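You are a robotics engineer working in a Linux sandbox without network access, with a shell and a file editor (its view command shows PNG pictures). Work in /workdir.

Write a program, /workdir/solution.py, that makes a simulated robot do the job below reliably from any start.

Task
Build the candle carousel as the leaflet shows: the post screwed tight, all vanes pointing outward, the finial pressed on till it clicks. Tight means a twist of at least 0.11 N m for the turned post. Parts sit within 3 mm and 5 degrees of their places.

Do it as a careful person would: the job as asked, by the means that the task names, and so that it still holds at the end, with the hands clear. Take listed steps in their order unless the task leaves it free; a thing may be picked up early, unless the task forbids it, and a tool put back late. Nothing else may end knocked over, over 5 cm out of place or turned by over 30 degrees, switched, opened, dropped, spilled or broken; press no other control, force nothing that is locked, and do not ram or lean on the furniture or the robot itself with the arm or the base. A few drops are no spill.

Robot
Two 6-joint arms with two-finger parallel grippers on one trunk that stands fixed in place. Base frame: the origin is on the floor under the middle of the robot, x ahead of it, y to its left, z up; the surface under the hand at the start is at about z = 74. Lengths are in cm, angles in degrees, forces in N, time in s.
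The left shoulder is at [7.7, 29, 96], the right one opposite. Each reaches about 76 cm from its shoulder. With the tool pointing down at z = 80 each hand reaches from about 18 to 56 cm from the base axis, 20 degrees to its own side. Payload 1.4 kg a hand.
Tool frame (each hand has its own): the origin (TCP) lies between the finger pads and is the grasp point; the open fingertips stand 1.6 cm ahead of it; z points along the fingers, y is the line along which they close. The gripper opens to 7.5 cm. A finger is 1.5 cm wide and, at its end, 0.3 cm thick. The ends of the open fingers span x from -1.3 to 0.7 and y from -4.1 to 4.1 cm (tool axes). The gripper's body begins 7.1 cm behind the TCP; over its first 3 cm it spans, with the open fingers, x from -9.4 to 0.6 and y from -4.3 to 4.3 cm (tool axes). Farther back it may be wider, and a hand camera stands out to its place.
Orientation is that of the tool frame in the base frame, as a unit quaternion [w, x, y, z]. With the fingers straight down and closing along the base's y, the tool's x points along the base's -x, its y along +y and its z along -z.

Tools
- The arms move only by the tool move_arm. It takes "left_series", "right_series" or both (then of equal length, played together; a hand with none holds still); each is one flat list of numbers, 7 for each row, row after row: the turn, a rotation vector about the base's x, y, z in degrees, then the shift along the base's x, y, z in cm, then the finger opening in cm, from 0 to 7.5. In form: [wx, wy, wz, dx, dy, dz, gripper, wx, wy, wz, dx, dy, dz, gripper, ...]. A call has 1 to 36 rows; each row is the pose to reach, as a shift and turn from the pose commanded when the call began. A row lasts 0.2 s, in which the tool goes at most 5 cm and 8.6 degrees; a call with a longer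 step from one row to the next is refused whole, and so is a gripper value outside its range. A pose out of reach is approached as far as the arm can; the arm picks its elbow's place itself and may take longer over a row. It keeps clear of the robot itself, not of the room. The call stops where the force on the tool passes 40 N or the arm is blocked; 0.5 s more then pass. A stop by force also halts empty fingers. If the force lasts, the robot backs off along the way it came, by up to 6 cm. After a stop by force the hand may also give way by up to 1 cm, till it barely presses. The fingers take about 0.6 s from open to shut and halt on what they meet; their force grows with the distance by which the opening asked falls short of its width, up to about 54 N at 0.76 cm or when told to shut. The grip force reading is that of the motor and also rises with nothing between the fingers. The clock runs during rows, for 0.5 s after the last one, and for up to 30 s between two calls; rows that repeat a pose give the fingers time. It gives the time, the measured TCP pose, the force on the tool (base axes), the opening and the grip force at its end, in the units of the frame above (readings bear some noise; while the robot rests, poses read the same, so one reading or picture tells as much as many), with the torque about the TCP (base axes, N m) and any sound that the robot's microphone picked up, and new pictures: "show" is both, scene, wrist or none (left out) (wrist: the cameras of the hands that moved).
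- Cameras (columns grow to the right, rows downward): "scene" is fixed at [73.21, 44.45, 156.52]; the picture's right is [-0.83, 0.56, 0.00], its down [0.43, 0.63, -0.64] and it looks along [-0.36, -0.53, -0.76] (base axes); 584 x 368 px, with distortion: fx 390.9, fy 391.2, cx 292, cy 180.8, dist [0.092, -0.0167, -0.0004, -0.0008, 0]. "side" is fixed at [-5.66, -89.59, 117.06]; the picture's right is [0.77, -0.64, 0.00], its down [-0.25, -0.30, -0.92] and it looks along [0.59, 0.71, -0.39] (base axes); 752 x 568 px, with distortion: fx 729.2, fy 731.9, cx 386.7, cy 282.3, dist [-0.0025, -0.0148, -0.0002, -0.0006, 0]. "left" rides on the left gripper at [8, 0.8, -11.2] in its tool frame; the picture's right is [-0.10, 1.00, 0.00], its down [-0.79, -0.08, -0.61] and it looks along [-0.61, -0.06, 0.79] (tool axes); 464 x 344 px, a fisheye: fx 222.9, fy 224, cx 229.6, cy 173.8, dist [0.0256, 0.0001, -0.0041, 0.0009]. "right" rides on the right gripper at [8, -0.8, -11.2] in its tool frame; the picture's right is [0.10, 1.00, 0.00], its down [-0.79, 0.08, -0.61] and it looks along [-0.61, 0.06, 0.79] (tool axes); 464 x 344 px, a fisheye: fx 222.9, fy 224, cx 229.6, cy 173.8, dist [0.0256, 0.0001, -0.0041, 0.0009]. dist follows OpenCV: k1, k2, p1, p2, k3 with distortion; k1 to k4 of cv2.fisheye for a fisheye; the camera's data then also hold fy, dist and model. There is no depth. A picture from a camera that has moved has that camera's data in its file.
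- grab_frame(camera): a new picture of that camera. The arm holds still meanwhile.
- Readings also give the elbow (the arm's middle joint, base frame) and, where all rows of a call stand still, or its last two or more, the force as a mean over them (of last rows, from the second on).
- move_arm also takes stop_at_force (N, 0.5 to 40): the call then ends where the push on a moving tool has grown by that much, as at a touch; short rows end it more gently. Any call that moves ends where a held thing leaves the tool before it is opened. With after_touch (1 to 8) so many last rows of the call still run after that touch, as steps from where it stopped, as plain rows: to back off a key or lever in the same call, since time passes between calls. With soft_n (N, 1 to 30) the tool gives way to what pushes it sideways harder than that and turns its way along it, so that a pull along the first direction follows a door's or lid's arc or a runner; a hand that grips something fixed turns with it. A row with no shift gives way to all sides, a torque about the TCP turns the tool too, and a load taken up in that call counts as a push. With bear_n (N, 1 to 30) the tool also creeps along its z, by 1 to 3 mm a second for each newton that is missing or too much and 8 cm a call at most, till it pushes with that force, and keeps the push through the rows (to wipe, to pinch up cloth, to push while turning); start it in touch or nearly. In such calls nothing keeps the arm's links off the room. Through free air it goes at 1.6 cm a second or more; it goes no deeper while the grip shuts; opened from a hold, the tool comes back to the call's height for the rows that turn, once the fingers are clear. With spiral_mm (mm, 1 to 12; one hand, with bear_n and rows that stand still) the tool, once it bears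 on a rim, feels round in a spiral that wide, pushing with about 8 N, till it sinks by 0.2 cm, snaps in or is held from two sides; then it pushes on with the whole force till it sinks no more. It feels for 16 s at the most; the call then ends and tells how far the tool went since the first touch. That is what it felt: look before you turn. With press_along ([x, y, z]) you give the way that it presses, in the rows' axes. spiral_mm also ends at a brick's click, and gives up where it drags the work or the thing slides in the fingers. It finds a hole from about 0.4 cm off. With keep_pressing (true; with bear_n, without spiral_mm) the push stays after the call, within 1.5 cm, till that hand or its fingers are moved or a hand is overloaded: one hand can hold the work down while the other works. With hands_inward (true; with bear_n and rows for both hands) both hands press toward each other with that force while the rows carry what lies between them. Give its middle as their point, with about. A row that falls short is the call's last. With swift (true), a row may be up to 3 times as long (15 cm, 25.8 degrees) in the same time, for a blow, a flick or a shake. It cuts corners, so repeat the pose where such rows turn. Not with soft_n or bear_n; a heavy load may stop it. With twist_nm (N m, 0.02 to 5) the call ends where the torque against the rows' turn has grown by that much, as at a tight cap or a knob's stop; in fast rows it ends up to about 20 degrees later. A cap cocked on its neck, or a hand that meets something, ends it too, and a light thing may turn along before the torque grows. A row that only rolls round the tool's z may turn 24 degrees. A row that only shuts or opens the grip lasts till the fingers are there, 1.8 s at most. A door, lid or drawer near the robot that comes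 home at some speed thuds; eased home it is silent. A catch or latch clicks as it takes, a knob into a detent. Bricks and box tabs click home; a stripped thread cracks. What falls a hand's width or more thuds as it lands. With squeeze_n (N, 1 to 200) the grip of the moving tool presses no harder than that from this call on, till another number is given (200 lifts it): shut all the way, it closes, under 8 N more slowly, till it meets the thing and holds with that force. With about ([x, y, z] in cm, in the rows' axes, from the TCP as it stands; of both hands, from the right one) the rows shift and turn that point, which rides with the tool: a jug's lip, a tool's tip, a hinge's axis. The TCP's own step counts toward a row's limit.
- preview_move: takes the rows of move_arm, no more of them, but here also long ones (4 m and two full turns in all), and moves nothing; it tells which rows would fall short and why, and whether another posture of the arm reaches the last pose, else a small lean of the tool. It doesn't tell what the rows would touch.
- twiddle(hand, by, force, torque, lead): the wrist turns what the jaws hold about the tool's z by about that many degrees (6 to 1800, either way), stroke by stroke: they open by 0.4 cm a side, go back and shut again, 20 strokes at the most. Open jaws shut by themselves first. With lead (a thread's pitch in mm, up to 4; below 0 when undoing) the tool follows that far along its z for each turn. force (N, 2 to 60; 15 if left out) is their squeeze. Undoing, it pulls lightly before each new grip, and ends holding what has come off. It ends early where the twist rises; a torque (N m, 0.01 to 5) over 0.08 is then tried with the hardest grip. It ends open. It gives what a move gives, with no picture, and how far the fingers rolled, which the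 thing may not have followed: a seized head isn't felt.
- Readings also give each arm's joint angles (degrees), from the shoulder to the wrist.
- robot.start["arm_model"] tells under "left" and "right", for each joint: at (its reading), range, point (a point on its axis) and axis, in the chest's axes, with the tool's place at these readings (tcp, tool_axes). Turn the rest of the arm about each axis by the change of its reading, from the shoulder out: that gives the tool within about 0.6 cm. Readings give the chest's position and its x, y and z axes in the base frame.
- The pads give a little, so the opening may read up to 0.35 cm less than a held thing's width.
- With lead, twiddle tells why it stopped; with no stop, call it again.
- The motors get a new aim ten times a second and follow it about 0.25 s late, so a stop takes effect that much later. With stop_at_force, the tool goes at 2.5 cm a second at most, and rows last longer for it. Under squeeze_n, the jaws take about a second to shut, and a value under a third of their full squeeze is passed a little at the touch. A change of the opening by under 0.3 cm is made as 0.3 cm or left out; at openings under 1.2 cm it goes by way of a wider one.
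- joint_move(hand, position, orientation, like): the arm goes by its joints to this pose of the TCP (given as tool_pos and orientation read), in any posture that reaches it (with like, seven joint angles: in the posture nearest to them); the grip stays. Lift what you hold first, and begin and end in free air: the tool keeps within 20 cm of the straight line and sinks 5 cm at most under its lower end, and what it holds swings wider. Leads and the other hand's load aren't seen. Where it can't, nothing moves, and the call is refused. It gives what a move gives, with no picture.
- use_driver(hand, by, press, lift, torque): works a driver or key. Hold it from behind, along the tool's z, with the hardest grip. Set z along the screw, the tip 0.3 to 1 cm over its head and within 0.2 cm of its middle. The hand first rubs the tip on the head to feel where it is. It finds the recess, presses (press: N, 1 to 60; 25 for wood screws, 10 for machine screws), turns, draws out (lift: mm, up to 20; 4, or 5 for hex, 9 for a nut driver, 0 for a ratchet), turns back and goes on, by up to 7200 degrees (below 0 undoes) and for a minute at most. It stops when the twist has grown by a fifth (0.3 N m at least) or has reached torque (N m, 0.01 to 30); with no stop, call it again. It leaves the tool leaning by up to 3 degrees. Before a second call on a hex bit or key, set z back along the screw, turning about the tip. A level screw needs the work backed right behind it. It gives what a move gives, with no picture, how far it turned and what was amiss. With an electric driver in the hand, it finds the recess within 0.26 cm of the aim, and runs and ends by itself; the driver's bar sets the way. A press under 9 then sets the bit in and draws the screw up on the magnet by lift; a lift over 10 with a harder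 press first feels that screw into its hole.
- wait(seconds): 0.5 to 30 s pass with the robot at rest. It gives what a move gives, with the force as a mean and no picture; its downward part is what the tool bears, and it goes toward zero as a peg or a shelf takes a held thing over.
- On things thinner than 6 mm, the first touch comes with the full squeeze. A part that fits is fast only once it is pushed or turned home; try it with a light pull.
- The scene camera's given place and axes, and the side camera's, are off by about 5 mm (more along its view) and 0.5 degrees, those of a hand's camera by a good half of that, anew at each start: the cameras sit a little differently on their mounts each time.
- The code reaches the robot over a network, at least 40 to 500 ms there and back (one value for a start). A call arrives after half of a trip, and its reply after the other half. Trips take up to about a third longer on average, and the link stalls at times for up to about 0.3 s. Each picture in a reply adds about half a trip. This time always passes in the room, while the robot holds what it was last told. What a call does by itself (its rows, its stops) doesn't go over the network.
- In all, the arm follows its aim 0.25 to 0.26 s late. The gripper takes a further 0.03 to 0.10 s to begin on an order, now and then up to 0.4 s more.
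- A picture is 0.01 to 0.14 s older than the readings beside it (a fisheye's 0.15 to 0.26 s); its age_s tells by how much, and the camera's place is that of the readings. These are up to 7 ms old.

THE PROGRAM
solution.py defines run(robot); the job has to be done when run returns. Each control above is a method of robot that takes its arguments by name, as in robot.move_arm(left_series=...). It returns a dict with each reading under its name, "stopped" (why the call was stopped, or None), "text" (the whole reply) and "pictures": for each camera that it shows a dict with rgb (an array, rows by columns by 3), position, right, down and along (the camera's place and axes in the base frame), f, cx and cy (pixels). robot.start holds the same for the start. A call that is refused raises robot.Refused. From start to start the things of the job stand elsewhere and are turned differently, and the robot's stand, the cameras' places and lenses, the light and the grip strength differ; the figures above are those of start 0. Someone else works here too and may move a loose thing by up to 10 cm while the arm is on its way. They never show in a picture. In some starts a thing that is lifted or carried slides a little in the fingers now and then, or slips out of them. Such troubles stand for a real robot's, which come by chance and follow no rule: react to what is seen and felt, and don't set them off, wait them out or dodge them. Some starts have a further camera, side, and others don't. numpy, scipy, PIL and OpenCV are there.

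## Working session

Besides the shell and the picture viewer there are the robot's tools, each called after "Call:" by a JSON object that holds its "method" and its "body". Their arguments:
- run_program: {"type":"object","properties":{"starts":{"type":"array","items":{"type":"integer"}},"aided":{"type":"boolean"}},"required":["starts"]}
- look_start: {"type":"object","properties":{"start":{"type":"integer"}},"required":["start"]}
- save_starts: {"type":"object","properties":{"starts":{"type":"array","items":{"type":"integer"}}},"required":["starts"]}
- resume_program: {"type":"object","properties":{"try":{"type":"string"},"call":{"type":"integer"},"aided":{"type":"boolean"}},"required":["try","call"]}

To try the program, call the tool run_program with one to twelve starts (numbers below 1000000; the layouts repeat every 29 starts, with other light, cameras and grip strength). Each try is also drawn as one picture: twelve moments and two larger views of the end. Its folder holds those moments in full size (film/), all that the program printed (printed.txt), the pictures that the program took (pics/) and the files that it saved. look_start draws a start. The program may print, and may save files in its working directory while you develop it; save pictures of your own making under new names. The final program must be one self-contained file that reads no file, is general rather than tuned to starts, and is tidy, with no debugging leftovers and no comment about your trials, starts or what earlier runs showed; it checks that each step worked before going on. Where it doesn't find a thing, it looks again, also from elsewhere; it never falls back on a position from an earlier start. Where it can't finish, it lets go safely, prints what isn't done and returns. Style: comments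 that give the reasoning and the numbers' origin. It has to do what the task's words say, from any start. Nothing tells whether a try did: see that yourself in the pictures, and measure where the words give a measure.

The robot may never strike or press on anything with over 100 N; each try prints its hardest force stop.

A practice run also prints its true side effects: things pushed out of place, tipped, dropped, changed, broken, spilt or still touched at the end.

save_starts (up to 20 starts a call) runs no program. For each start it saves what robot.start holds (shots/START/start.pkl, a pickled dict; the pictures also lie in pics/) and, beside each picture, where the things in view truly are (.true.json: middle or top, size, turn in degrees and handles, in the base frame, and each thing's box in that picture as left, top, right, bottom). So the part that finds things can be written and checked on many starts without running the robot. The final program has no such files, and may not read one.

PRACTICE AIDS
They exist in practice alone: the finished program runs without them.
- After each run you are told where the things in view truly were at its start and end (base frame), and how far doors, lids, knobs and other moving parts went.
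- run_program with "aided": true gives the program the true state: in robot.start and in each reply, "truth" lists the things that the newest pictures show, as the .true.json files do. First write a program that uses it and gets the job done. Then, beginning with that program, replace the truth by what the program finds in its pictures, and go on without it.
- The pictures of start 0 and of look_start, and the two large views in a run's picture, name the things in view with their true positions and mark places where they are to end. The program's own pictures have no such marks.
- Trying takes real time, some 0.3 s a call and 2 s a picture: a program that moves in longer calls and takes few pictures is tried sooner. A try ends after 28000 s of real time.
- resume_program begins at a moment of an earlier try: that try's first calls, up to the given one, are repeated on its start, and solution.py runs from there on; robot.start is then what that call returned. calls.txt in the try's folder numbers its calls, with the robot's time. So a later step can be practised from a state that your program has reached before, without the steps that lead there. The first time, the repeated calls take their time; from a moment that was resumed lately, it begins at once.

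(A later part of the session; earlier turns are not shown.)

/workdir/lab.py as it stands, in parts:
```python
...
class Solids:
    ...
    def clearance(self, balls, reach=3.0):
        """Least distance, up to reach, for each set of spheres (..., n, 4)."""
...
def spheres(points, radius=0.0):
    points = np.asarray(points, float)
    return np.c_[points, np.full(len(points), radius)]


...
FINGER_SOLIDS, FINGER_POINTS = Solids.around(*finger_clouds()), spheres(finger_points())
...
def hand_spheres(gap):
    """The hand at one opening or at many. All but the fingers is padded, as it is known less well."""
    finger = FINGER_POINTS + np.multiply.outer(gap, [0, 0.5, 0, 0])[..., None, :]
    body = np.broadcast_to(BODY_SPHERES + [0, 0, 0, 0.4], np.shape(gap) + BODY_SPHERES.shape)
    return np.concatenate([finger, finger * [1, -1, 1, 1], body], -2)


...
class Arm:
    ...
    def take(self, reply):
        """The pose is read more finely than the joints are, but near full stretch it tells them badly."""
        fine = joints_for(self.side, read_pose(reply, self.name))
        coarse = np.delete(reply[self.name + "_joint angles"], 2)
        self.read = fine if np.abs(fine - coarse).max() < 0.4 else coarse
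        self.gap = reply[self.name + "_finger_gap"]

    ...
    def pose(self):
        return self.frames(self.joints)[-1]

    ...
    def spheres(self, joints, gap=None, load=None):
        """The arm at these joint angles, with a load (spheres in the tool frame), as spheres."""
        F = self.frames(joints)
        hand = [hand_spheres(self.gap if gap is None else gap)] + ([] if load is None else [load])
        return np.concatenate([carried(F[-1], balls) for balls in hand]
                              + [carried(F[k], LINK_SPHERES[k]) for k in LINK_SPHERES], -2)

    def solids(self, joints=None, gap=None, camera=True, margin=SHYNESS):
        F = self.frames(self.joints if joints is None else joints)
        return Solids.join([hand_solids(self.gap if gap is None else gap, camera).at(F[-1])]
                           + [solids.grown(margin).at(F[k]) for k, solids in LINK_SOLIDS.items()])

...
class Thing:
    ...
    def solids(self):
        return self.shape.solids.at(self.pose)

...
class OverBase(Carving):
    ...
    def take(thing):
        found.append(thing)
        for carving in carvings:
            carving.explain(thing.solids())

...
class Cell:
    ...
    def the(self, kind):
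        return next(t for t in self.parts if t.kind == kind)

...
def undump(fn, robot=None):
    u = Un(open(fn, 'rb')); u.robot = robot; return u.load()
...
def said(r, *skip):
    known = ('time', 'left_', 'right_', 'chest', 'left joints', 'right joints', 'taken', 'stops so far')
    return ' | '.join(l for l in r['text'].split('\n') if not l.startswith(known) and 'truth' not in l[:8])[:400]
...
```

View /workdir/v/a.png

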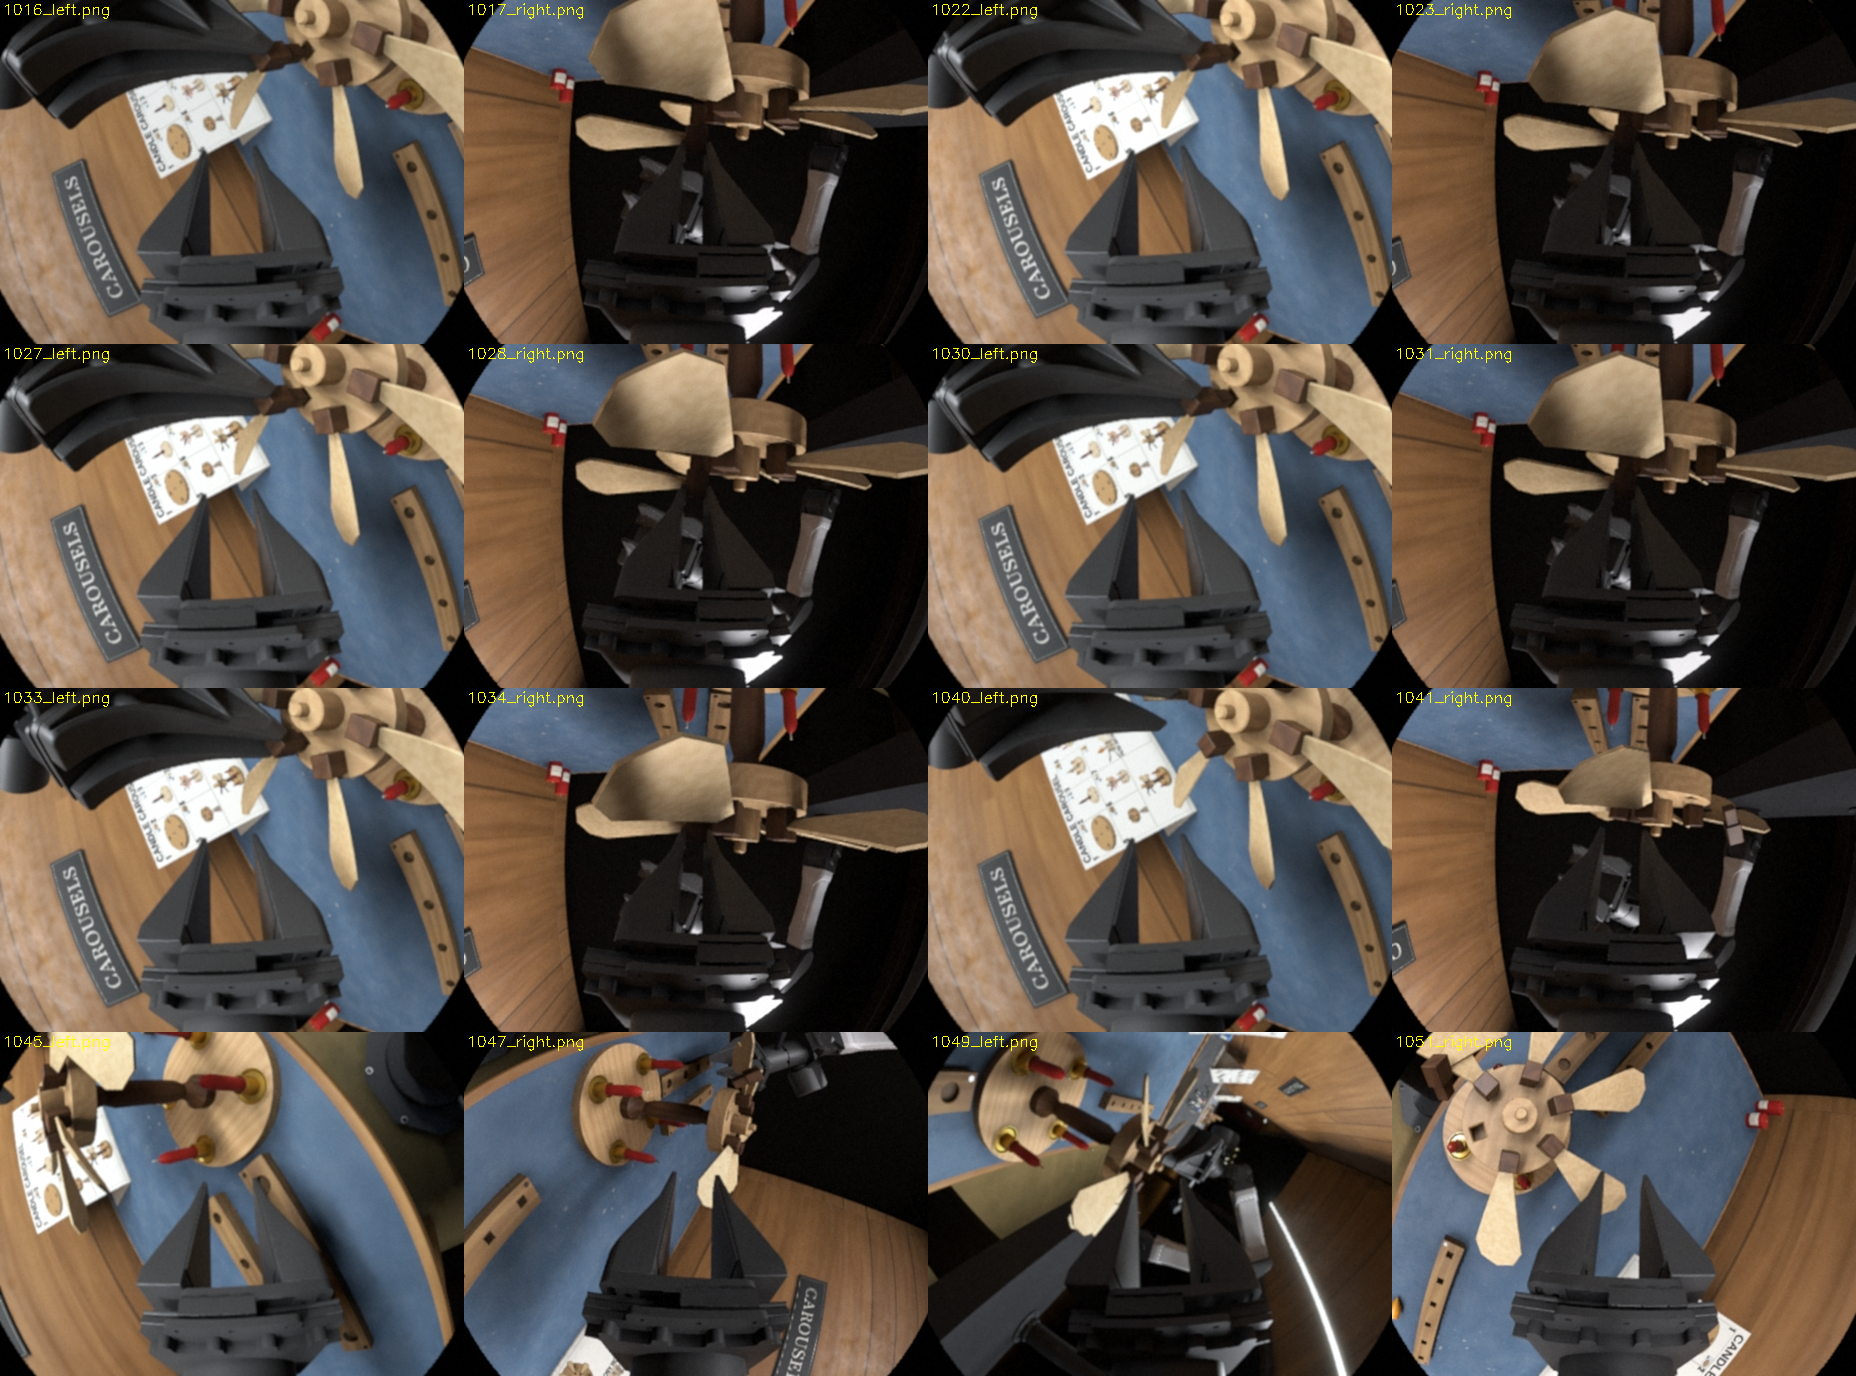

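```bash
cd /workdir && cat dev/common.py; cat src/20_kinematics.py src/30_arm.py
```

```text
import pickle, time, sys, os
np.set_printoptions(precision=2, suppress=True, linewidth=170)
class Tap:
    def __init__(s, robot): s.r, s.start, s.n, s.Refused, s.log, s.truth = robot, robot.start, 0, robot.Refused, [], robot.start.get('truth')
    def __getattr__(s, k):
        f = getattr(s.r, k)
        def g(**kw):
            r = f(**kw); s.n += 1; s.truth = r.get('truth') or s.truth
            s.log.append((s.n, k, kw, {a: b for a, b in r.items() if a not in ('pictures', 'truth')}))
            return r
        return g
class Pk(pickle.Pickler):
    def persistent_id(s, o):
        if isinstance(o, Tap): return 'robot'
        if isinstance(o, Shape): return 'S' + [k for k, v in SHAPES.items() if v is o][0]
        if isinstance(o, type) and o.__name__ in ('Arm', 'View', 'Thing', 'Bench', 'Solids', 'Survey', 'Job', 'Hands', 'Fitter', 'Cell', 'Grasps') : return 'C' + o.__name__
class Un(pickle.Unpickler):
    robot = None
    def persistent_load(s, k): return s.robot if k == 'robot' else SHAPES[k[1:]] if k[0] == 'S' else globals()[k[1:]]
def dump(o, fn):
    with open(fn, 'wb') as f: Pk(f).dump(o)
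def undump(fn, robot=None):
    u = Un(open(fn, 'rb')); u.robot = robot; return u.load()
def overlay(view, things, z=2, col=(0, 255, 0)):
    im = cv2.resize(view.image, None, fx=z, fy=z, interpolation=cv2.INTER_CUBIC); im = (255 * (im / 255.) ** .8).astype(np.uint8)
    scene = Solids.join(t.solids() for t in things)
    for t in things:
        for p in view.outline(t, scene)[1]: cv2.circle(im, (int((p[0] + .5) * z * 16 - 8), int((p[1] + .5) * z * 16 - 8)), 14, col, -1, cv2.LINE_AA, 4)
    return im
def sheet(ims, cols, fn='/workdir/v/a.png'):
    ims = list(ims)
    while len(ims) % cols: ims.append(ims[0] * 0)
    cv2.imwrite(fn, np.vstack([np.hstack(ims[j:j + cols]) for j in range(0, len(ims), cols)])[..., ::-1])
def crop(view, t, things, cm=3.5, size=300, draw=True, point=None):
    P = moved(inverse(view.pose), (t.middle if point is None else point)[None]); u, v = view.project(P)[0]; h = cm * view.focal[0] / norm(P[0]); z = size / (2 * h)
    M = np.array([[z, 0, size / 2 - z * u], [0, z, size / 2 - z * v]]); im = cv2.warpAffine(view.image, M, (size, size), flags=cv2.INTER_CUBIC)
    im = (255 * (im / 255.) ** .75).astype(np.uint8); scene = Solids.join(o.solids() for o in things)
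    for o in (things if draw == 'all' else [t] if draw else []):
        for p in view.outline(o, scene)[1]:
            q = M @ np.r_[p, 1]
            if 0 <= q[0] < size and 0 <= q[1] < size: cv2.circle(im, (int(q[0] * 16), int(q[1] * 16)), 18, (0, 255, 0), -1, cv2.LINE_AA, 4)
    return im

T0 = time.time()
class Trace:
    robot = None; f = None
    def __call__(s, *a):
        line = ' '.join(str(x) for x in a).replace('array', '').replace('np.float64', '')
        if s.robot is None: return print(line)
        s.f = s.f or open('trace.txt', 'w')
        s.f.write(f'[{s.robot.n} {time.time() - T0:.0f}s] {line}\n'); s.f.flush()
trace = Trace()
View.fix = np.eye(4)

def save(c, name):
    c.calls = c.robot.n; c.log = c.robot.log; dump(c, name + '.pkl'); trace('SAVED', name, c.calls)
def resume(robot, fn):
    robot = Tap(robot); trace.robot = robot; c = undump('/workdir/runs/' + fn + '.pkl', robot); robot.n = c.calls; c.note(robot.start); return c
def said(r, *skip):
    known = ('time', 'left_', 'right_', 'chest', 'left joints', 'right joints', 'taken', 'stops so far')
    return ' | '.join(l for l in r['text'].split('\n') if not l.startswith(known) and 'truth' not in l[:8])[:400]
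SHOTS = []; DUMP = False
def shot(c, t, cm=3.0, point=None):
    for v in c.views: SHOTS.append(crop(v, t, c.things(), cm, 260, 'all', point))
    os.makedirs('shots', exist_ok=True); sheet(SHOTS[-len(c.views):], len(c.views), 'shots/%d.jpg' % c.robot.n); del SHOTS[:]
    if DUMP:
        r = c.robot; log = getattr(c, 'log', None); c.log = None; os.makedirs('m', exist_ok=True); dump(c, 'm/%d.pkl' % r.n); c.log = log
Arm.strain = np.zeros(6)
Thing.host = Thing.seat = None
def probe(c,part,host,seats,entry,tip,pushes,deeper=0.,dip=.5):
    arm=c.fetch(part,host.pose@seats,entry+1.3); save(c,'got')
    seat,eyes=c.present(arm,host,seats,entry,tip)
    def state(tag,r):
        trace(tag,numbers(inverse(host.pose@seat)@part.pose),r[arm.name+'_ft_force'],arm.gap,said(r))
    at=lambda h: host.pose@seat@shift(z=h)@inverse(part.in_hand)
    for attempt in range(4):
        r=c.glide(arm,at(entry-dip),0.15,learn=False); state('dip',r)
        c.expect(eyes,{t:t.doubt/4 for t in [part]+host.line()},(5,3,2,2)); state('seen',r); shot(c,part,3,moved(part.pose,tip[None])[0])
        if (inverse(host.pose@seat)@part.pose)[2,3]<entry-.2: break
        c.glide(arm,at(entry+.3),0.2); c.line_up(arm,eyes,host,seat,entry+.25,tip)
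    else: raise Failed('no entry')
    for push in pushes:
        if np.hypot(*(inverse(host.pose@seat)@part.pose)[:2,3])>.5: raise Failed('slipped')
        r=c.glide(arm,at(-deeper if not push else min(0,(inverse(host.pose@seat)@part.pose)[2,3])),0.15,learn=False,push=push); state(push,r)
    r=c.glide(arm,arm.pose,learn=False); state('relax',r)
    c.let_go(arm,GRASPS[part.kind].opening[arm.grasp])
    c.expect(eyes,{part:LYING/3,**{t:t.doubt/4 for t in host.line()}},(5,3,2,2)); state('seen',r); shot(c,part,3,moved(part.pose,tip[None])[0])
    part.host,part.seat=host,inverse(host.pose)@part.pose
    return seat
Thing.anchor = None
def upgrade(c):
    for a in c.arms:
        if a.lead[1,1]>1.0: a.lead=np.array([-FRICTION,FRICTION])
    for t in c.parts:
        if t.kind=='taper' and t.host is None and t.in_hand is None:
            S=c.bench.pose@TAPER_RACK_SEATS; t.pose=t.anchor=S[np.argmin(norm(S[:,:3,3]-t.pose[:3,3]))]
        if t.host and t.anchor is None and t.kind!='hub':
            if t.kind=='socket': t.seat=frame(t.seat[:3,0],UP,(BASE_HOLES@shift(z=-DISH))[np.argmin(norm(BASE_HOLES[:,:3,3]-t.seat[:3,3])),:3,3])
            t.anchor=t.seat
    carry_along(c.parts)
Arm.trail = np.zeros((0, 6))
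Arm.grasp_spoilt = Arm.adrift = False; Cell.clicked = False
import traceback
def save_step(c):
    save_step.k = getattr(save_step, 'k', 0) + 1
    v = c.views; c.views = v[-2:]; c.calls = c.robot.n; c.log = []; dump(c, 's%d.pkl' % c.calls); c.views = v
    trace('STEP', c.calls, 'cpu %.0f' % time.process_time(), 'fitted', sum(t.host is not None for t in c.parts))
def trace_failure(c, e):
    trace('FAILURE', repr(e), ' < '.join(f.name for f in traceback.extract_tb(e.__traceback__)[::-1]))
    if not isinstance(e, Failed): trace(traceback.format_exc())
    c.calls = c.robot.n; c.log = c.robot.log[-60:]; v = getattr(c, 'views', []); c.views = v[-6:]; dump(c, 'f%d.pkl' % c.calls); c.views = v
def finish(c):
    try:
        failure = c.work(); c.stand_clear(); trace('END', failure, 'cpu %.0f' % time.process_time()); print('END', failure, 'calls', c.robot.n, 'cpu %.0f' % time.process_time())
    except Exception as e:
        trace_failure(c, e); print('CRASH', traceback.format_exc()[-600:])
    c.log = c.robot.log; c.views = c.views[-6:]; dump(c, 'end.pkl')
    if c.robot.truth:
        import json; json.dump(c.robot.grab_frame(camera='scene').get('truth'), open('truth.json', 'w'))
Thing.leaflet = None; Thing.furniture = Bench.furniture
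Thing.height_of = Bench.height_of; Thing.leaflet = shift(42, -22)
Cell.tries = {}


# ---------------------------------------------------------------------------------------------
# The arms' build. Link lengths and joint ranges are those of robot.start["arm_model"].
# ---------------------------------------------------------------------------------------------

SIDES = {"left": 1, "right": -1}
UPPER_ARM, FOREARM, WRIST_LINK, HAND = 26.4, (24.5, 0.0, 6.0), 7.4, (16.63, 0.0, -4.4)
# The range that is planned in: room is left for the servo's offsets, and the elbow and wrist keep
# away from their stretched ends, where the tool pose no longer tells the joints apart.
PLAN_RANGE = np.array([[-80, -35, 20, -82, 14, -110], [95, 105, 148, 82, 166, 110]], float)


def links(side, q):
    """The frames of the five links and of the tool, for joint angles (..., 6)."""
    out = [shift(6, 30 * side, 96) @ turn(Z, -side * q[..., 0])]
    out.append(out[-1] @ shift(x=2) @ turn(Y, q[..., 1]))
    out.append(out[-1] @ shift(z=UPPER_ARM) @ turn(Y, q[..., 2] - 90))
    out.append(out[-1] @ shift(*FOREARM) @ turn(Y, q[..., 3]))
    out.append(out[-1] @ shift(x=WRIST_LINK) @ turn(Z, side * (q[..., 4] - 90)))
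    out.append(out[-1] @ turn(X, -side * q[..., 5]) @ (shift(*HAND) @ turn(Y, 90)))
    return out


def joints_for(side, T):
    """Joint angles for tool poses, elbow up; NaN where a pose is too far."""
    wrist = T[..., :3, 3] - HAND[0] * T[..., :3, 2] + HAND[2] * T[..., :3, 0] - [6, 30 * side, 96]
    swing = np.arctan2(wrist[..., 1], wrist[..., 0])
    M = turn(Z, -np.degrees(swing)) @ T @ turn(Y, -90)
    pitch = np.arctan2(-M[..., 2, 0], M[..., 0, 0])
    out = np.hypot(wrist[..., 0], wrist[..., 1]) - 2 - WRIST_LINK * np.cos(pitch)
    up = wrist[..., 2] + WRIST_LINK * np.sin(pitch)
    span = np.hypot(out, up)
    cosine = (UPPER_ARM ** 2 + span ** 2 - np.dot(FOREARM, FOREARM)) / (2 * UPPER_ARM * span)
    upper = np.arctan2(up, out) + np.arccos(np.where(np.abs(cosine) < 1, cosine, np.nan))
    fore = np.arctan2(FOREARM[2], FOREARM[0]) - np.arctan2(up - UPPER_ARM * np.sin(upper),
                                                           out - UPPER_ARM * np.cos(upper))
    return np.degrees(np.stack([-side * swing, np.pi / 2 - upper, fore + upper,
                                (pitch - fore + np.pi) % (2 * np.pi) - np.pi,
                                np.pi / 2 + side * np.arcsin(np.clip(M[..., 1, 0], -1, 1)),
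                                -side * np.arctan2(-M[..., 1, 2], M[..., 1, 1])], -1))


def joint_axes(side, q):
    """A point on each joint's axis, and the axis' direction; both (..., 6, 3)."""
    F = links(side, q)
    points = [f[..., :3, 3] for f in F[:5]] + [F[4][..., :3, 3]]
    axes = [-side * F[0][..., :3, 2]] + [f[..., :3, 1] for f in F[1:4]]
    axes += [side * F[4][..., :3, 2], -side * F[4][..., :3, 0]]
    return np.stack(points, -2), np.stack(axes, -2)


def weight_torques(side, q):
    """About what the arm's own weight asks of each joint, in N m. Light arms bend under it."""
    F = links(side, q)
    points, axes = joint_axes(side, q)
    out = np.zeros(np.shape(q))
    for link, newtons, centre in ((1, 14.4, (0, 0, 13)), (2, 9.6, (12, 0, 5.4)), (3, 8.5, (6.3, 0, 0.3)),
                                  (4, 5.4, (7.5, 0, 0))):
        lever = (F[link] @ np.r_[centre, 1])[..., None, :3] - points
        torque = newtons * (lever[..., 0] * axes[..., 1] - lever[..., 1] * axes[..., 0]) / 100
        out[..., :link + 1] += torque[..., :link + 1]
    return out


def spare_range(q):
    """Degrees left to the nearest end of the planned range; below 0 for a pose out of reach."""
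    return np.nan_to_num(np.minimum(q - PLAN_RANGE[0], PLAN_RANGE[1] - q).min(-1), nan=-99.0)


def read_pose(reply, name):
    w, x, y, z = reply[name + "_orientation"]
    T = shift(*reply[name + "_tool_pos"])
    T[:3, :3] = Rotation.from_quat([x, y, z, w]).as_matrix()
    return T


# A finger in cross sections: (z, its back's x, its thickness), measured in the hand cameras'
# pictures and rounded up to the task's figures. Its front is straight, at x = FINGER_FRONT.
FINGER = ((1.55, -0.7, 0.3), (0.23, -1.85, 0.45), (-1.27, -2.8, 0.7), (-3.2, -4.6, 1.5), (-5.6, -9.0, 2.5))
FINGER_FRONT = 0.65


def finger_clouds():
    """Corner points of the +y finger's convex pieces, its pad at y = 0."""
    ring = [box((back, FINGER_FRONT), (0, thick), (z,)) for z, back, thick in FINGER]
    return [np.vstack(pair) for pair in zip(ring, ring[1:])]


def finger_points():
    """Points on the +y finger's skin, densest at the tip."""
    z, back, thick = np.array(FINGER[::-1]).T
    return np.vstack([box(np.linspace(np.interp(at, z, back), FINGER_FRONT, across),
                          (0, np.interp(at, z, thick)), (at,))
                      for at, across in ((1.55, 3), (0.9, 4), (0.23, 4), (-0.6, 4), (-1.5, 4), (-2.6, 4),
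                                         (-4.0, 4), (-5.6, 4))])


FINGER_SOLIDS, FINGER_POINTS = Solids.around(*finger_clouds()), spheres(finger_points())
MIRROR = np.diag([1.0, -1.0, 1.0, 1.0])
# The gripper's body, its motor and the camera's boom (tool frame), as solids and as spheres.
BODY_SOLIDS = Solids.around(box((-9.6, 0.9), (-5.2, 5.2), (-10.2, -5.6)), drum(3.6, -17, -10) + [-4.4, 0, 0])
CAMERA_SOLIDS = Solids.around(box((6.2, 9.9), (-2.3, 2.3), (-13.2, -9.6)), box((-1, 7), (-1.3, 1.3), (-13, -10.4)))
BODY_SPHERES = np.vstack([spheres(box((-8.2, -5.7, -3.1, -0.5), (-3.9, -1.3, 1.3, 3.9), (-7.2, -9.2)), 1.7),
                          spheres(box((-4.4,), (0,), (-11.5, -14, -16.6)), 4.0),
                          spheres(box((1, 2.8, 4.6), (0,), (-11.7,)), 1.3), [[8.1, 0, -11.4, 2.4]]])
# Upper arm, forearm and the link to the wrist, each in its own frame.
LINK_SOLIDS = {1: Solids.around(box((-4, 4), (-5, 5), (0, 30.5))),
               2: Solids.around(box((-3.5, 27.5), (-4.5, 4.5), (1.5, 9.5))),
               3: Solids.around(box((0, 10.5), (-3.8, 3.8), (-3.5, 7.5)))}
LINK_SPHERES = {1: spheres(box((0,), (0,), (20, 26.4)), 5.0),
                2: spheres(box((3, 8.5, 14, 19.5, 24.5), (0,), (6,)), 4.4),
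                3: spheres([(3, 0, 2), (7.4, 0, 4.5)], 4.0)}
# The robot's slab, its mast and the two shoulders.
TRUNK = Solids.around(box((-15, 17.5), (-43, 43), (70, 86)), drum(4, 86, 170) + [-2, 0, 0],
                      drum(7, 86, 101) + [6, 30, 0], drum(7, 86, 101) + [6, -30, 0])


def hand_solids(gap, camera=True):
    finger = FINGER_SOLIDS.at(shift(y=gap / 2))
    return Solids.join([finger, finger.at(MIRROR), BODY_SOLIDS] + [CAMERA_SOLIDS] * camera)


def hand_spheres(gap):
    """The hand at one opening or at many. All but the fingers is padded, as it is known less well."""
    finger = FINGER_POINTS + np.multiply.outer(gap, [0, 0.5, 0, 0])[..., None, :]
    body = np.broadcast_to(BODY_SPHERES + [0, 0, 0, 0.4], np.shape(gap) + BODY_SPHERES.shape)
    return np.concatenate([finger, finger * [1, -1, 1, 1], body], -2)


# ---------------------------------------------------------------------------------------------
# One arm: where it truly is, and how to bring it somewhere in spite of its soft, sticky joints.
# ---------------------------------------------------------------------------------------------

# What lies between the motors' readings and the camera, fitted anew for each job: the stand's
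# tilt and place, the joints' zeros, their bend per N m, the camera's seat, and the gears' play.
STAND, ZERO, BEND, SEAT, PLAY = (slice(6 * k, 6 * k + 6) for k in range(5))
# The fit begins from these means and spreads, in degrees and cm; the task gives 2 to 6 degrees in all.
USUAL_ERRORS = np.r_[np.zeros(12), 0, 0.02, 0.05, 0.6, 0.5, 0, np.zeros(6), -0.15, -0.06, -0.04, -0.12, -0.15, -0.11]
ERROR_SPREAD = np.r_[1.0, 1.2, 0.4, 0.4, 0.4, 0.5, 0.8, 1.2, 1.2, 2, 2, 3, 1e-3, 0.05, 0.08, 0.3, 0.3, 1e-3,
                     0.3, 0.3, 0.3, 0.25, 0.25, 0.4, np.full(6, 0.05)]
# A moving joint trails its aim by about so many degrees, and by more for each N m that it bears.
# These and the stiffnesses are the motors' own, taken from their readings against their aims.
FRICTION, LOAD_FRICTION = np.array([0.48, 0.5, 0.52, 1.05, 0.95, 0.75]), np.array([0, 0.115, 0.115, 0, 0, 0])
WAYS = np.array([[-1], [1]])                        # the two ways that a joint turns
STIFFNESS = np.radians([80, 80, 80, 10, 10, 10])    # N m per degree
SHYNESS = 2.2                                       # cm that the robot itself keeps between its links
ROW_CM, ROW_DEGREES, ROWS = 4.8, 8.2, 36            # just inside move_arm's limits


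class Arm:
    def __init__(self, name, start):
        self.name, self.side = name, SIDES[name]
        self.errors = USUAL_ERRORS.copy()
        self.mount = inverse(read_pose(start, name)) @ picture_pose(start["pictures"][name])
        self.play = np.zeros(6)
        self.take(start)
        self.aim = self.read.copy()                     # the commanded pose, as joint angles
        self.adrift = False                             # whether that is known only roughly
        self.lead = WAYS * FRICTION                     # aim less reading while moving either way
        self.strain = np.zeros(6)                       # the part of the aim that is there to push
        self.grip = min(self.gap, 7.5)                  # the commanded opening
        self.fix = np.eye(4)                            # what the last look nearby adds to the model
        self.trail = np.zeros((0, 6))                   # the way by which it came, to leave a tight place
        self.held, self.grasp = None, None              # the part in the hand, and in which grasp
        self.grasp_spoilt = False                       # whether that part has to be taken anew

    def take(self, reply):
        """The pose is read more finely than the joints are, but near full stretch it tells them badly."""
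        fine = joints_for(self.side, read_pose(reply, self.name))
        coarse = np.delete(reply[self.name + "_joint angles"], 2)
        self.read = fine if np.abs(fine - coarse).max() < 0.4 else coarse
        self.gap = reply[self.name + "_finger_gap"]

    def relax(self):
        self.aim, self.strain = self.read.copy(), np.zeros(6)

    def bent(self, q, play, errors):
        return errors[..., ZERO] + errors[..., BEND] * weight_torques(self.side, q) + errors[..., PLAY] * play

    def stand(self, errors):
        return shift(6, 30 * self.side, 96) @ motion(errors[..., STAND]) @ shift(-6, -30 * self.side, -96)

    def camera_for(self, read, play, errors):
        tool = self.stand(errors) @ links(self.side, read + self.bent(read, play, errors))[-1]
        return tool @ self.mount @ motion(errors[..., SEAT])

    @property
    def camera(self):
        """The camera's pose in the tool frame."""
        return self.mount @ motion(self.errors[SEAT])

    @property
    def joints(self):
        """The true joint angles. All planning is done in these."""
        return self.read + self.bent(self.read, self.play, self.errors)

    @property
    def pose(self):
        return self.frames(self.joints)[-1]

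    def frames(self, joints):
        stand = self.fix @ self.stand(self.errors)
        return [stand @ F for F in links(self.side, joints)]

    def solve(self, T):
        return joints_for(self.side, inverse(self.fix @ self.stand(self.errors)) @ T)

    def spheres(self, joints, gap=None, load=None):
        """The arm at these joint angles, with a load (spheres in the tool frame), as spheres."""
        F = self.frames(joints)
        hand = [hand_spheres(self.gap if gap is None else gap)] + ([] if load is None else [load])
        return np.concatenate([carried(F[-1], balls) for balls in hand]
                              + [carried(F[k], LINK_SPHERES[k]) for k in LINK_SPHERES], -2)

    def solids(self, joints=None, gap=None, camera=True, margin=SHYNESS):
        F = self.frames(self.joints if joints is None else joints)
        return Solids.join([hand_solids(self.gap if gap is None else gap, camera).at(F[-1])]
                           + [solids.grown(margin).at(F[k]) for k, solids in LINK_SOLIDS.items()])

    def rows(self, aims):
        """Tool poses for these aims, with as many more between them as the row limits ask."""
        aims = np.vstack([self.aim, aims])
        while True:
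            T = links(self.side, aims)[-1]
            step = numbers(inverse(T[:-1]) @ T[1:])
            long = np.flatnonzero((norm(step[:, :3]) > ROW_DEGREES) | (norm(step[:, 3:]) > ROW_CM))
            if not len(long):
                return aims[1:]
            aims = np.insert(aims, long + 1, (aims[long] + aims[long + 1]) / 2, axis=0)

    def series(self, aims):
        T, now = links(self.side, aims)[-1], links(self.side, self.aim)[-1]
        rows = np.c_[numbers(T @ inverse(now))[:, :3], T[:, :3, 3] - now[:3, 3], np.full(len(T), self.grip)]
        return {self.name + "_series": rows.ravel().tolist()}

    def strain_for(self, joints, force):
        """How far the aim must lie beyond these joint angles for the tool to push with a force. It
        isn't along the push: the soft wrist would turn aside."""
        points, axes = joint_axes(self.side, joints)
        lever = links(self.side, joints)[-1][..., None, :3, 3] - points
        return np.cross(axes, lever / 100) @ force * (1 / STIFFNESS + self.errors[BEND])

    def aims_for(self, path):
        """Aims that lead each joint by its friction, in whichever way it has to move.

        Also returns the way (-1, 0, 1) in which each joint moves last, and how far it runs so."""
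        aims, way, run = [], np.zeros(6), np.zeros(6)
        at, idle = self.joints, self.aim - self.strain - self.read
        for joints, torques in zip(path, np.abs(weight_torques(self.side, path))):
            step = np.where(np.abs(joints - at) > 0.02, joints - at, 0)
            run = np.where(step * way < 0, 0, run) + np.abs(step)
            way, at = np.where(step != 0, np.sign(step), way), at + step
            lead = np.where(way > 0, self.lead[1], self.lead[0]) + way * LOAD_FRICTION * torques
            # A joint that stuck at its last try needs that lead and more to break away.
            lead = np.where((way * (idle - lead) > 0) & (way * (idle - lead) < 1) & (run < 1), idle, lead)
            bent = self.bent(at - self.errors[ZERO], np.where(way == 0, self.play, way), self.errors)
            aims.append(np.where(way == 0, self.aim - self.strain, at - bent + lead))
        return np.array(aims), way, run


def picture_pose(picture):
    return frame(np.array(picture["right"], float), picture["along"], np.array(picture["position"], float))
```

```bash
cd /workdir && cat src/60_cell.py
```

```text
# ---------------------------------------------------------------------------------------------
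# The work cell: moving the arms among the things, and taking pictures of them.
# ---------------------------------------------------------------------------------------------

SWEEP = np.array([0.75, 0.7, 0.6, 0.42, 0.3, 0.2])  # cm that the hand sweeps for each joint's degree
REST = np.array([-8.0, -5, 95, 72, 90, 0])          # joints with the hand raised, out to its own side
BERTH = 1.3                                         # cm kept from everything on the way


class Cell:
    def __init__(self, robot):
        self.robot = robot
        self.arms = [Arm(name, robot.start) for name in SIDES]
        self.bench, self.parts = None, []
        self.clutter = Solids.around()      # what was seen but is none of the parts
        self.tries = {}                     # for each kind, the failures with the one that was last lost
        self.clicked = False
        self.random = np.random.default_rng(0)
        self.lens = View(robot.start["pictures"]["left"], *self.arms)

    def other(self, arm):
        return self.arms[arm is self.arms[0]]

    def the(self, kind):
        return next(t for t in self.parts if t.kind == kind)

    def things(self):
        return [self.bench] + self.parts

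    def obstacles(self, arm=None, but=()):
        """All that the arm could touch, the other arm included, less the things named."""
        solids = [TRUNK, self.clutter]
        solids += [t.solids() for t in self.parts if t not in but and not (arm and arm.held is t)]
        if self.bench is None:      # till the bench is found, keep high and near
            solids.append(Solids.around(box((15, 100), (-90, 90), (70, 85)), box((56, 100), (-90, 90), (70, 104)),
                                        box((0, 100), (50, 90), (70, 160))))
        else:
            solids += [self.bench.furniture()] + [self.bench.solids()] * (self.bench not in but)
        return Solids.join(solids + ([self.other(arm).solids()] if arm else []))

    @staticmethod
    def load(arm):
        return None if arm.held is None else carried(arm.held.in_hand, arm.held.shape.skin)

    @staticmethod
    def room(arm, joints, scene, gap=None, load=None):
        """How far the arm, at each of these joint angles, stays from the scene, the bench top and itself."""
        balls = arm.spheres(joints, gap, load)
        F = arm.frames(joints)
        hand = moved(F[-1], np.array([(8, 0, -11.2), (0, 0, 0), (-4.4, 0, -7)]))
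        upper, fore = moved(inverse(F[1]), hand), moved(inverse(F[2]), hand)
        to_upper = norm(upper - np.clip(upper, 0, [0, 0, UPPER_ARM])).min(-1) - 10
        to_fore = norm(fore - np.clip(fore, [0, 0, FOREARM[2]], FOREARM)).min(-1) - 7
        return np.min([scene.clearance(balls), (balls[..., 2] - balls[..., 3]).min(-1) - TABLE, to_upper, to_fore], 0)

    # ----- moving -----

    def note(self, reply):
        self.clicked |= any(sound in str(reply.get("heard")) for sound in ("snap", "click"))
        for arm in self.arms:
            arm.take(reply)
            if arm.held is not None:
                arm.held.pose = arm.pose @ arm.held.in_hand
        return reply

    def send(self, arm, aims, **options):
        """Play these aims. A stop sets both arms' aims to where they are; a row that falls short
        leaves this arm's somewhere on the way."""
        aims = arm.rows(aims)
        for at in range(0, len(aims), ROWS):
            reply = self.note(self.robot.move_arm(**arm.series(aims[at:at + ROWS]), **options))
            arm.aim = aims[at:at + ROWS][-1]
            if reply["stopped"] or "out of reach" in reply["text"]:
                trace("STOP", arm.aim, arm.read, said(reply))
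                if reply["stopped"]:
                    self.other(arm).relax()
                self.renew_aim(arm)
                raise Stopped(f"the {arm.name} arm was stopped: {reply['stopped'] or 'out of reach'}")
        return reply

    def renew_aim(self, arm):
        """Rows count from the commanded pose; a joint move to where the arm stands makes that known again."""
        arm.relax()
        for aim in (arm.read, np.clip(arm.read, *PLAN_RANGE)):
            T = links(arm.side, aim)[-1]
            x, y, z, w = Rotation.from_matrix(T[:3, :3]).as_quat()
            with suppress(self.robot.Refused):
                self.note(self.robot.joint_move(hand=arm.name, position=T[:3, 3].tolist(), orientation=[w, x, y, z],
                                                like=np.insert(aim, 2, 0).tolist()))
                arm.aim, arm.adrift = aim, False
                trace("renewed", aim, arm.read)
                return
        arm.adrift = True

    def follow(self, arm, path, learn=True, push=0.0, **options):
        """Go through these true joint angles, one for each row, pushing down with so many newtons."""
        if not np.isfinite(path).all():
            raise Failed(f"the {arm.name} arm can't reach that far")
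        before = arm.joints
        aims, way, run = arm.aims_for(path)
        strain = arm.strain_for(path, -push * UP)
        ramp = np.minimum(np.arange(1, len(path) + 1) / min(len(path), 5), 1)[:, None]
        aims += ramp * strain + (1 - ramp) * arm.strain
        arm.strain = strain[-1]
        reply = self.send(arm, np.vstack([aims, aims[-1]]), **options)
        # The gears' play is taken up in the way that a joint last truly moved.
        arm.play = np.where(run > 0.8, way, np.clip(arm.play + (arm.joints - before) / 0.12, -1, 1))
        miss = path[-1] - arm.joints
        if learn and not push:      # friction is known only roughly, so the leads are kept up to date
            miss = np.clip(miss, -0.6, 0.6) * (run > 0.8)
            arm.lead += miss * np.where(WAYS == way, 0.25, 0.1)
            arm.lead = WAYS * np.clip(WAYS * arm.lead, 0, 2.2 * FRICTION)
        self.note(reply)
        return reply

    def glide(self, arm, T, step=0.5, **options):
        """Take the tool straight to the pose T."""
        way = numbers(inverse(arm.pose) @ T)
        path = arm.solve(between(arm.pose, T, max(2, int(np.ceil(max(norm(way[3:]), norm(way[:3]) / 5) / step)))))
        if spare_range(path).min() < -5:
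            raise Failed(f"the {arm.name} arm can't reach that far")
        return self.follow(arm, path, **options)

    def trim(self, arm, T, point=np.zeros(3), within=(0.6, 0.6, 1.0, 0.06, 0.06, 0.1), tries=4):
        """Bring a point of the tool to where it is at the tool pose T, within the given turns and
        shifts (base axes). A joint that moves lands about 0.14 degrees off, so each try uses those
        few joints that promise the least error."""
        for attempt in range(tries + 1):
            now = moved(arm.pose, point[None])[0]
            error = np.r_[numbers(T @ inverse(arm.pose))[:3], moved(T, point[None])[0] - now] / within
            if np.abs(error).max() < 1 or attempt == tries:
                return
            points, axes = joint_axes(arm.side, arm.joints)
            J = np.c_[axes, np.radians(np.cross(axes, now - points))].T / np.array(within)[:, None]
            choices = []
            for used in np.stack(grid(*[(False, True)] * 6), -1)[1:]:
                step = np.zeros(6)
                step[used] = np.linalg.lstsq(J[:, used], error, rcond=None)[0]
                stuck = np.maximum(0.25 - np.abs(step), 0)      # a short step may not break away at all
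                scatter = (used * (0.14 ** 2 + stuck ** 2) * (J * J).sum(0)).sum()
                choices.append((norm(error - J @ step) ** 2 + scatter, step))
            step = min(choices, key=lambda choice: choice[0])[1]
            self.follow(arm, arm.joints + np.outer([0.1, 0.55, 1], step), learn=False)

    def route(self, arm, goal, scene, berth):
        """Joint angles, row by row, on a free way to the goal; None if there is none."""
        start, load = arm.joints, self.load(arm)
        ends = np.array([start, goal])
        end_room = self.room(arm, ends, scene, load=load) - 0.1

        def leg(a, b):
            q = a + np.linspace(0, 1, int(np.abs(b - a) @ SWEEP / 1.5) + 2)[:, None] * (b - a)
            room = self.room(arm, q, scene, load=load)
            need = np.minimum((end_room + 0.12 * np.abs(q[:, None] - ends) @ SWEEP).min(1), berth)
            return (q, room) if (room >= need).all() else None

        def free(q):
            q = np.clip(q[spare_range(q) > -15], *PLAN_RANGE)
            return q[self.room(arm, q, scene, load=load) > berth] if len(q) else q

        def way_out(q):
            """Small steps from a tight place toward more room and height."""
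            steps = [q]
            for _ in range(14):
                near = np.clip(self.random.normal(steps[-1], 0.45 / SWEEP, (70, 6)), *PLAN_RANGE)
                room = self.room(arm, near, scene, load=load)
                steps.append(near[np.argmax(room + 0.1 * arm.frames(near)[-1][:, 2, 3])])
                if room.max() > 2.5:
                    break
            return steps[1:]

        T = arm.frames(ends)[-1]
        vias = [arm.solve(shift(z=z) @ T @ shift(z=-back)) for z, back in ((4, 0), (9, 0), (15, 0), (0, 5), (6, 7))]
        vias = np.vstack(vias + [ends - [0, lift, 0, 0, 0, 0] for lift in (10, 22, 35)] + [arm.trail])
        nodes, legs = ends, {}
        for stage in range(4):      # straight, then by the likely places, then by more and more drawn ones
            if stage == 1:
                nodes = np.vstack([nodes, free(np.vstack([vias, REST]))])
            elif stage:
                outs = way_out(start) + way_out(goal)
                drawn = self.random.choice(np.vstack([vias, ends, ends]), 70 * stage - 80)
                nodes = np.vstack([nodes, outs, free(self.random.normal(drawn, 12 * berth))])
            # A long leg from a tight place is unlikely to be free.
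            tight = 1 / (np.maximum(self.room(arm, nodes, scene, load=load), 0) + 0.3)
            apart = cdist(nodes * SWEEP, nodes * SWEEP)
            cost, close = apart * (0.3 + np.maximum.outer(tight, tight)) + 2, np.exp(-(apart / 10) ** 2)
            for _ in range(40):
                # A leg that is blocked also speaks against the legs that run close by it.
                weights = cost.copy()
                for (a, b), found in legs.items():
                    if found is None:
                        weights += 12 * np.outer(close[a], close[b])
                for pair, found in legs.items():
                    weights[pair] = 0 if found is None else cost[pair]
                came_from, chain = dijkstra(weights, indices=0, return_predecessors=True)[1], [1]
                while chain[0] > 0:
                    chain.insert(0, came_from[chain[0]])
                if chain[0] < 0:
                    break
                for pair in zip(chain, chain[1:]):
                    if pair not in legs:
                        legs[pair] = leg(*nodes[list(pair)])
                    if legs[pair] is None:
                        break
                else:
                    joints, room = zip(*(legs[pair] for pair in zip(chain, chain[1:])))
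                    return self.paced(np.concatenate(joints), np.concatenate(room), load)
        return None

    @staticmethod
    def paced(q, room, load):
        """Rows along a way: the lagging joints cut corners, so they are short where room is scarce."""
        gone = np.r_[0, np.cumsum(np.abs(np.diff(q, axis=0)) @ SWEEP + 1e-9)]
        stride = np.minimum(0.8 + 2.0 * np.maximum(ndimage.minimum_filter1d(room, 7), 0), 7 if load is None else 5)
        stride = np.minimum(stride, np.minimum(2 + gone, 0.8 + 0.6 * (gone[-1] - gone)))
        rows = np.r_[0, np.cumsum(np.diff(gone) / stride[1:])]
        at = np.linspace(0, rows[-1], int(rows[-1]) + 2)[1:]
        return np.stack([np.interp(at, rows, angles) for angles in q.T], -1)

    def travel(self, arm, goal, but=()):
        """Go to these joint angles by a free way. Tells whether there was one."""
        scene = self.obstacles(arm, but)
        for berth in (BERTH, BERTH / 3):
            path = self.route(arm, goal, scene, berth)
            if path is not None:
                break
        else:
            return False
        arm.trail = path[::-2][:8]
        self.follow(arm, path)
        if np.abs(arm.joints - goal) @ SWEEP > 6:
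            self.renew_aim(arm)
            raise Failed(f"the {arm.name} arm fell short of its goal")
        return True

    def rest(self, arm):
        def went(one):
            return np.abs(one.joints - REST) @ SWEEP < 5 or self.travel(one, REST)

        if not (went(arm) or went(self.other(arm)) and went(arm)):      # the other arm may lie over it
            raise Failed(f"the {arm.name} arm has no free way back")

    # ----- looking -----

    def snap(self, arm):
        picture = self.robot.grab_frame(camera=arm.name)["pictures"][arm.name]
        return View(picture, arm, self.other(arm))

    def in_sight(self, cameras, points):
        """What each camera pose tells of each point, if that lies where the hand leaves the picture free."""
        P = moved(inverse(cameras), points)
        uv = self.lens.project(P)
        across, down = np.moveaxis((uv - self.lens.centre) / self.lens.focal, -1, 0)
        free = self.lens.framed(P, uv, 30) & ((down < -0.15) | (np.abs(across) > 0.62 + 0.7 * down))
        return tells_of(points - cameras[:, None, :3, 3]) * free[..., None, None]

    def viewpoint(self, arm, points, known, distance, unhidden=None, shun=()):
        """Move the arm's camera to where it adds most to what is known of the points.

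        known holds an information matrix for each point and is brought up to date. With unhidden,
        solids, a point counts only where these leave it in sight; such looks are hard to come by,
        so the picture's sides are tried too, and the best are refined. shun is kept clear of."""
        draw, scene = self.random.uniform, Solids.join([self.obstacles(arm), *shun])
        floor = known + 0.02 * np.eye(3)

        def sees(cameras):
            if unhidden is None:
                return np.ones((len(cameras), len(points)))
            return np.reshape([~unhidden.hide(points, eye) for eye in cameras[:, :3, 3]], (-1, len(points)))

        def drawn(count, across, down):
            eyes = (shift(*points[self.random.integers(len(points), size=700)].T) @ turn(Z, draw(0, 360, 700))
                    @ turn(Y, draw(5, 82, 700)) @ shift(z=draw(*distance, 700)) @ turn(X, 180))
            chance = sees(eyes).mean(1) ** 2 + 1e-9
            eyes = eyes[self.random.choice(len(eyes), count, p=chance / chance.sum())] @ turn(Z, draw(0, 360, count))
            return arm.solve(eyes @ turn(Y, draw(*across, count)) @ turn(X, draw(*down, count)) @ inverse(arm.camera))

        def ranked(joints, most):
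            joints = joints[spare_range(joints) > 0][:most]
            if len(joints):
                joints = joints[self.room(arm, joints, scene, load=self.load(arm)) > 2.2]
            cameras = arm.frames(joints)[-1] @ arm.camera
            tells = self.in_sight(cameras, points) * sees(cameras)[..., None, None]
            gain = (np.linalg.slogdet(floor + tells)[1] - np.linalg.slogdet(floor)[1]).sum(1)
            worth = (gain * (1 - 0.0012 * np.abs(joints - arm.joints) @ SWEEP)
                     * (norm(cameras[:, :3, 3] - points.mean(0)) > distance[0]))
            return [(worth[k], joints[k], tells[k]) for k in np.argsort(-worth)[:8] if worth[k] > 0]

        if unhidden is None:
            best = ranked(drawn(4000, (-22, 22), (-32, -12)), 400)
        else:
            best = []
            for _ in range(3):
                best = best or ranked(drawn(16000, (-56, 56), (-34, 16)), 1500)
            for spread_by in (7, 4) if best else ():
                near = np.repeat([joints for _, joints, _ in best], 200 // len(best), 0)
                best = sorted(best + ranked(self.random.normal(near, spread_by), 200), key=lambda b: -b[0])[:8]
        for _, joints, tells in best:
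            if self.travel(arm, joints):
                known += tells
                return True
        return False
```

```bash
cd /workdir && cat > t110.py <<'E'
from lab import *
c=undump('runs/042_start116/f981.pkl')
s=undump('runs/042_start116/s914.pkl')
R=c.arms[1]; hub=c.the('hub')
for t in c.parts:
    if t.kind=='vane': print(np.round(t.pose[:3,3],1), round(np.degrees(np.arctan2(t.pose[1,0],t.pose[0,0]))), t.host is not None)
for n,k,kw,r in c.log:
    if k!='move_arm' or n<955: continue
    R.take(r); q=R.joints
    balls=R.spheres(q)
    cl=[]
    for t in c.parts:
        if t.kind=='vane':
            d=[t.solids().clearance(balls[i:i+1]) for i in range(len(balls))]; i=int(np.argmin(d)); cl.append((round(float(d[i]),2),i))
    print(n,np.round(R.pose[:3,3],2),np.round(q,1),r['right_finger_gap'],r['right_ft_force'],r['right_moment'],cl,said(r))
print(len(balls),len(hand_spheres(1.)),len(FINGER_POINTS))
print(R.pose, (R.pose@R.camera)[:3,3])
E
OMP_NUM_THREADS=1 python3 t110.py
```

```text
[34.  -8.8 92. ] -129 True
[38.  -3.9 92. ] 51 True
[37.  -9.3 92. ] -68 True
[39.1 -6.8 92. ] -9 True
[35.  -3.5 92. ] 111 True
[32.9 -5.8 92. ] 172 True
955 [38.77 -7.61 96.33] [ 18.    7.8 114.5  24.5  36.8 -48.6] 1.29 [-1.6, -1.0, 1.3] [0.05, 0.1, 0.03] [(3.0, 0), (2.18, 5), (1.83, 162), (1.19, 4), (3.0, 0), (3.0, 0)] 
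958 [38.8  -8.13 95.54] [ 17.1   9.  114.5  25.8  36.  -51.4] 1.29 [-8.7, 1.0, -1.9] [-0.06, -0.08, -0.09] [(3.0, 0), (2.22, 3), (1.2, 21), (0.39, 4), (3.0, 0), (3.0, 0)] 
959 [39.01 -8.05 95.71] [ 17.1   9.1 114.1  25.6  36.  -51.1] 1.29 [-6.1, 0.7, -1.1] [-0.12, 0.03, 0.03] [(3.0, 0), (2.24, 5), (1.4, 21), (0.56, 5), (3.0, 0), (3.0, 0)] 
960 [39.15 -7.98 95.78] [ 17.1   9.1 114.1  25.   36.  -50.3] 1.29 [-7.0, -0.1, -0.5] [-0.14, 0.03, -0.02] [(3.0, 0), (2.21, 5), (1.54, 21), (0.65, 5), (3.0, 0), (3.0, 0)] 
961 [39.08 -8.06 95.75] [ 17.1   9.2 114.   25.6  36.1 -50.9] 1.29 [-6.8, 1.0, -2.5] [-0.03, -0.07, -0.09] [(3.0, 0), (2.27, 5), (1.45, 21), (0.6, 5), (3.0, 0), (3.0, 0)] 
964 [38.99 -8.05 95.72] [ 17.1   9.2 114.   25.9  35.9 -51.5] 1.29 [-6.4, -0.2, -2.5] [-0.06, -0.07, -0.11] [(3.0, 0), (2.25, 5), (1.4, 21), (0.57, 4), (3.0, 0), (3.0, 0)] 
965 [38.95 -8.   95.73] [ 17.    9.3 114.   25.8  35.5 -51.4] 1.29 [-7.0, 0.3, -0.8] [-0.04, -0.09, -0.05] [(3.0, 0), (2.2, 5), (1.42, 21), (0.59, 4), (3.0, 0), (3.0, 0)] 
966 [38.83 -7.92 95.76] [ 17.    9.5 113.9  26.3  34.7 -52.2] 1.29 [-7.6, 1.6, -2.5] [-0.06, -0.05, -0.05] [(3.0, 0), (2.16, 5), (1.45, 21), (0.63, 4), (3.0, 0), (3.0, 0)] 
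969 [39.01 -8.02 95.72] [ 17.    9.5 113.7  26.3  35.3 -52.5] 1.29 [-6.3, 0.8, -0.5] [0.09, 0.04, 0.03] [(3.0, 0), (2.23, 5), (1.4, 21), (0.57, 5), (3.0, 0), (3.0, 0)] 
972 [38.81 -7.8  94.82] [ 17.6   9.7 115.5  23.8  36.  -51.5] 1.29 [2.1, -2.6, 3.6] [0.08, 0.08, 0.09] [(2.68, 29), (1.59, 3), (0.8, 21), (-0.26, 66), (3.0, 0), (3.0, 0)] 
975 [38.75 -7.64 94.16] [ 17.7  10.2 116.9  21.3  35.7 -50.4] 1.29 [1.0, -2.5, 4.2] [-0.13, 0.02, 0.01] [(2.3, 37), (1.12, 1), (0.22, 29), (-0.4, 66), (2.73, 1), (3.0, 0)] 
976 [38.94 -7.95 93.84] [ 17.2  10.6 117.   21.2  35.8 -51.1] 1.29 [1.2, 1.3, 5.2] [-0.06, 0.07, -0.1] [(2.32, 154), (1.27, 1), (0.08, 29), (-0.2, 64), (2.99, 1), (3.0, 0)] 
977 [38.91 -7.91 93.93] [ 17.1  10.6 116.9  21.4  35.3 -51.5] 1.29 [-1.7, 2.5, 2.1] [-0.04, -0.07, -0.14] [(2.35, 154), (1.27, 1), (0.06, 29), (-0.25, 64), (2.95, 1), (3.0, 0)] 
978 [38.78 -7.95 93.9 ] [ 17.1  10.6 117.   21.6  35.1 -51.6] 2.49 [-1.0, 1.5, 1.3] [-0.03, -0.07, -0.1] [(1.75, 29), (1.43, 0), (-0.03, 28), (0.07, 66), (2.68, 1), (3.0, 0)] 
979 [ 38.5  -11.09  95.68] [ 12.    7.9 114.9  32.5  32.9 -59.2] 2.49 [-0.9, 2.5, -4.4] [-0.07, -0.1, -0.12] [(2.37, 5), (3.0, 0), (0.69, 5), (2.49, 64), (3.0, 0), (3.0, 0)] 
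172 163 62
[[ -0.05  -1.     0.06  38.5 ]
 [ -0.49   0.07   0.87 -11.09]
 [ -0.87   0.01  -0.49  95.68]
 [  0.     0.     0.     1.  ]] [ 38.42 -24.4   94.51]
```

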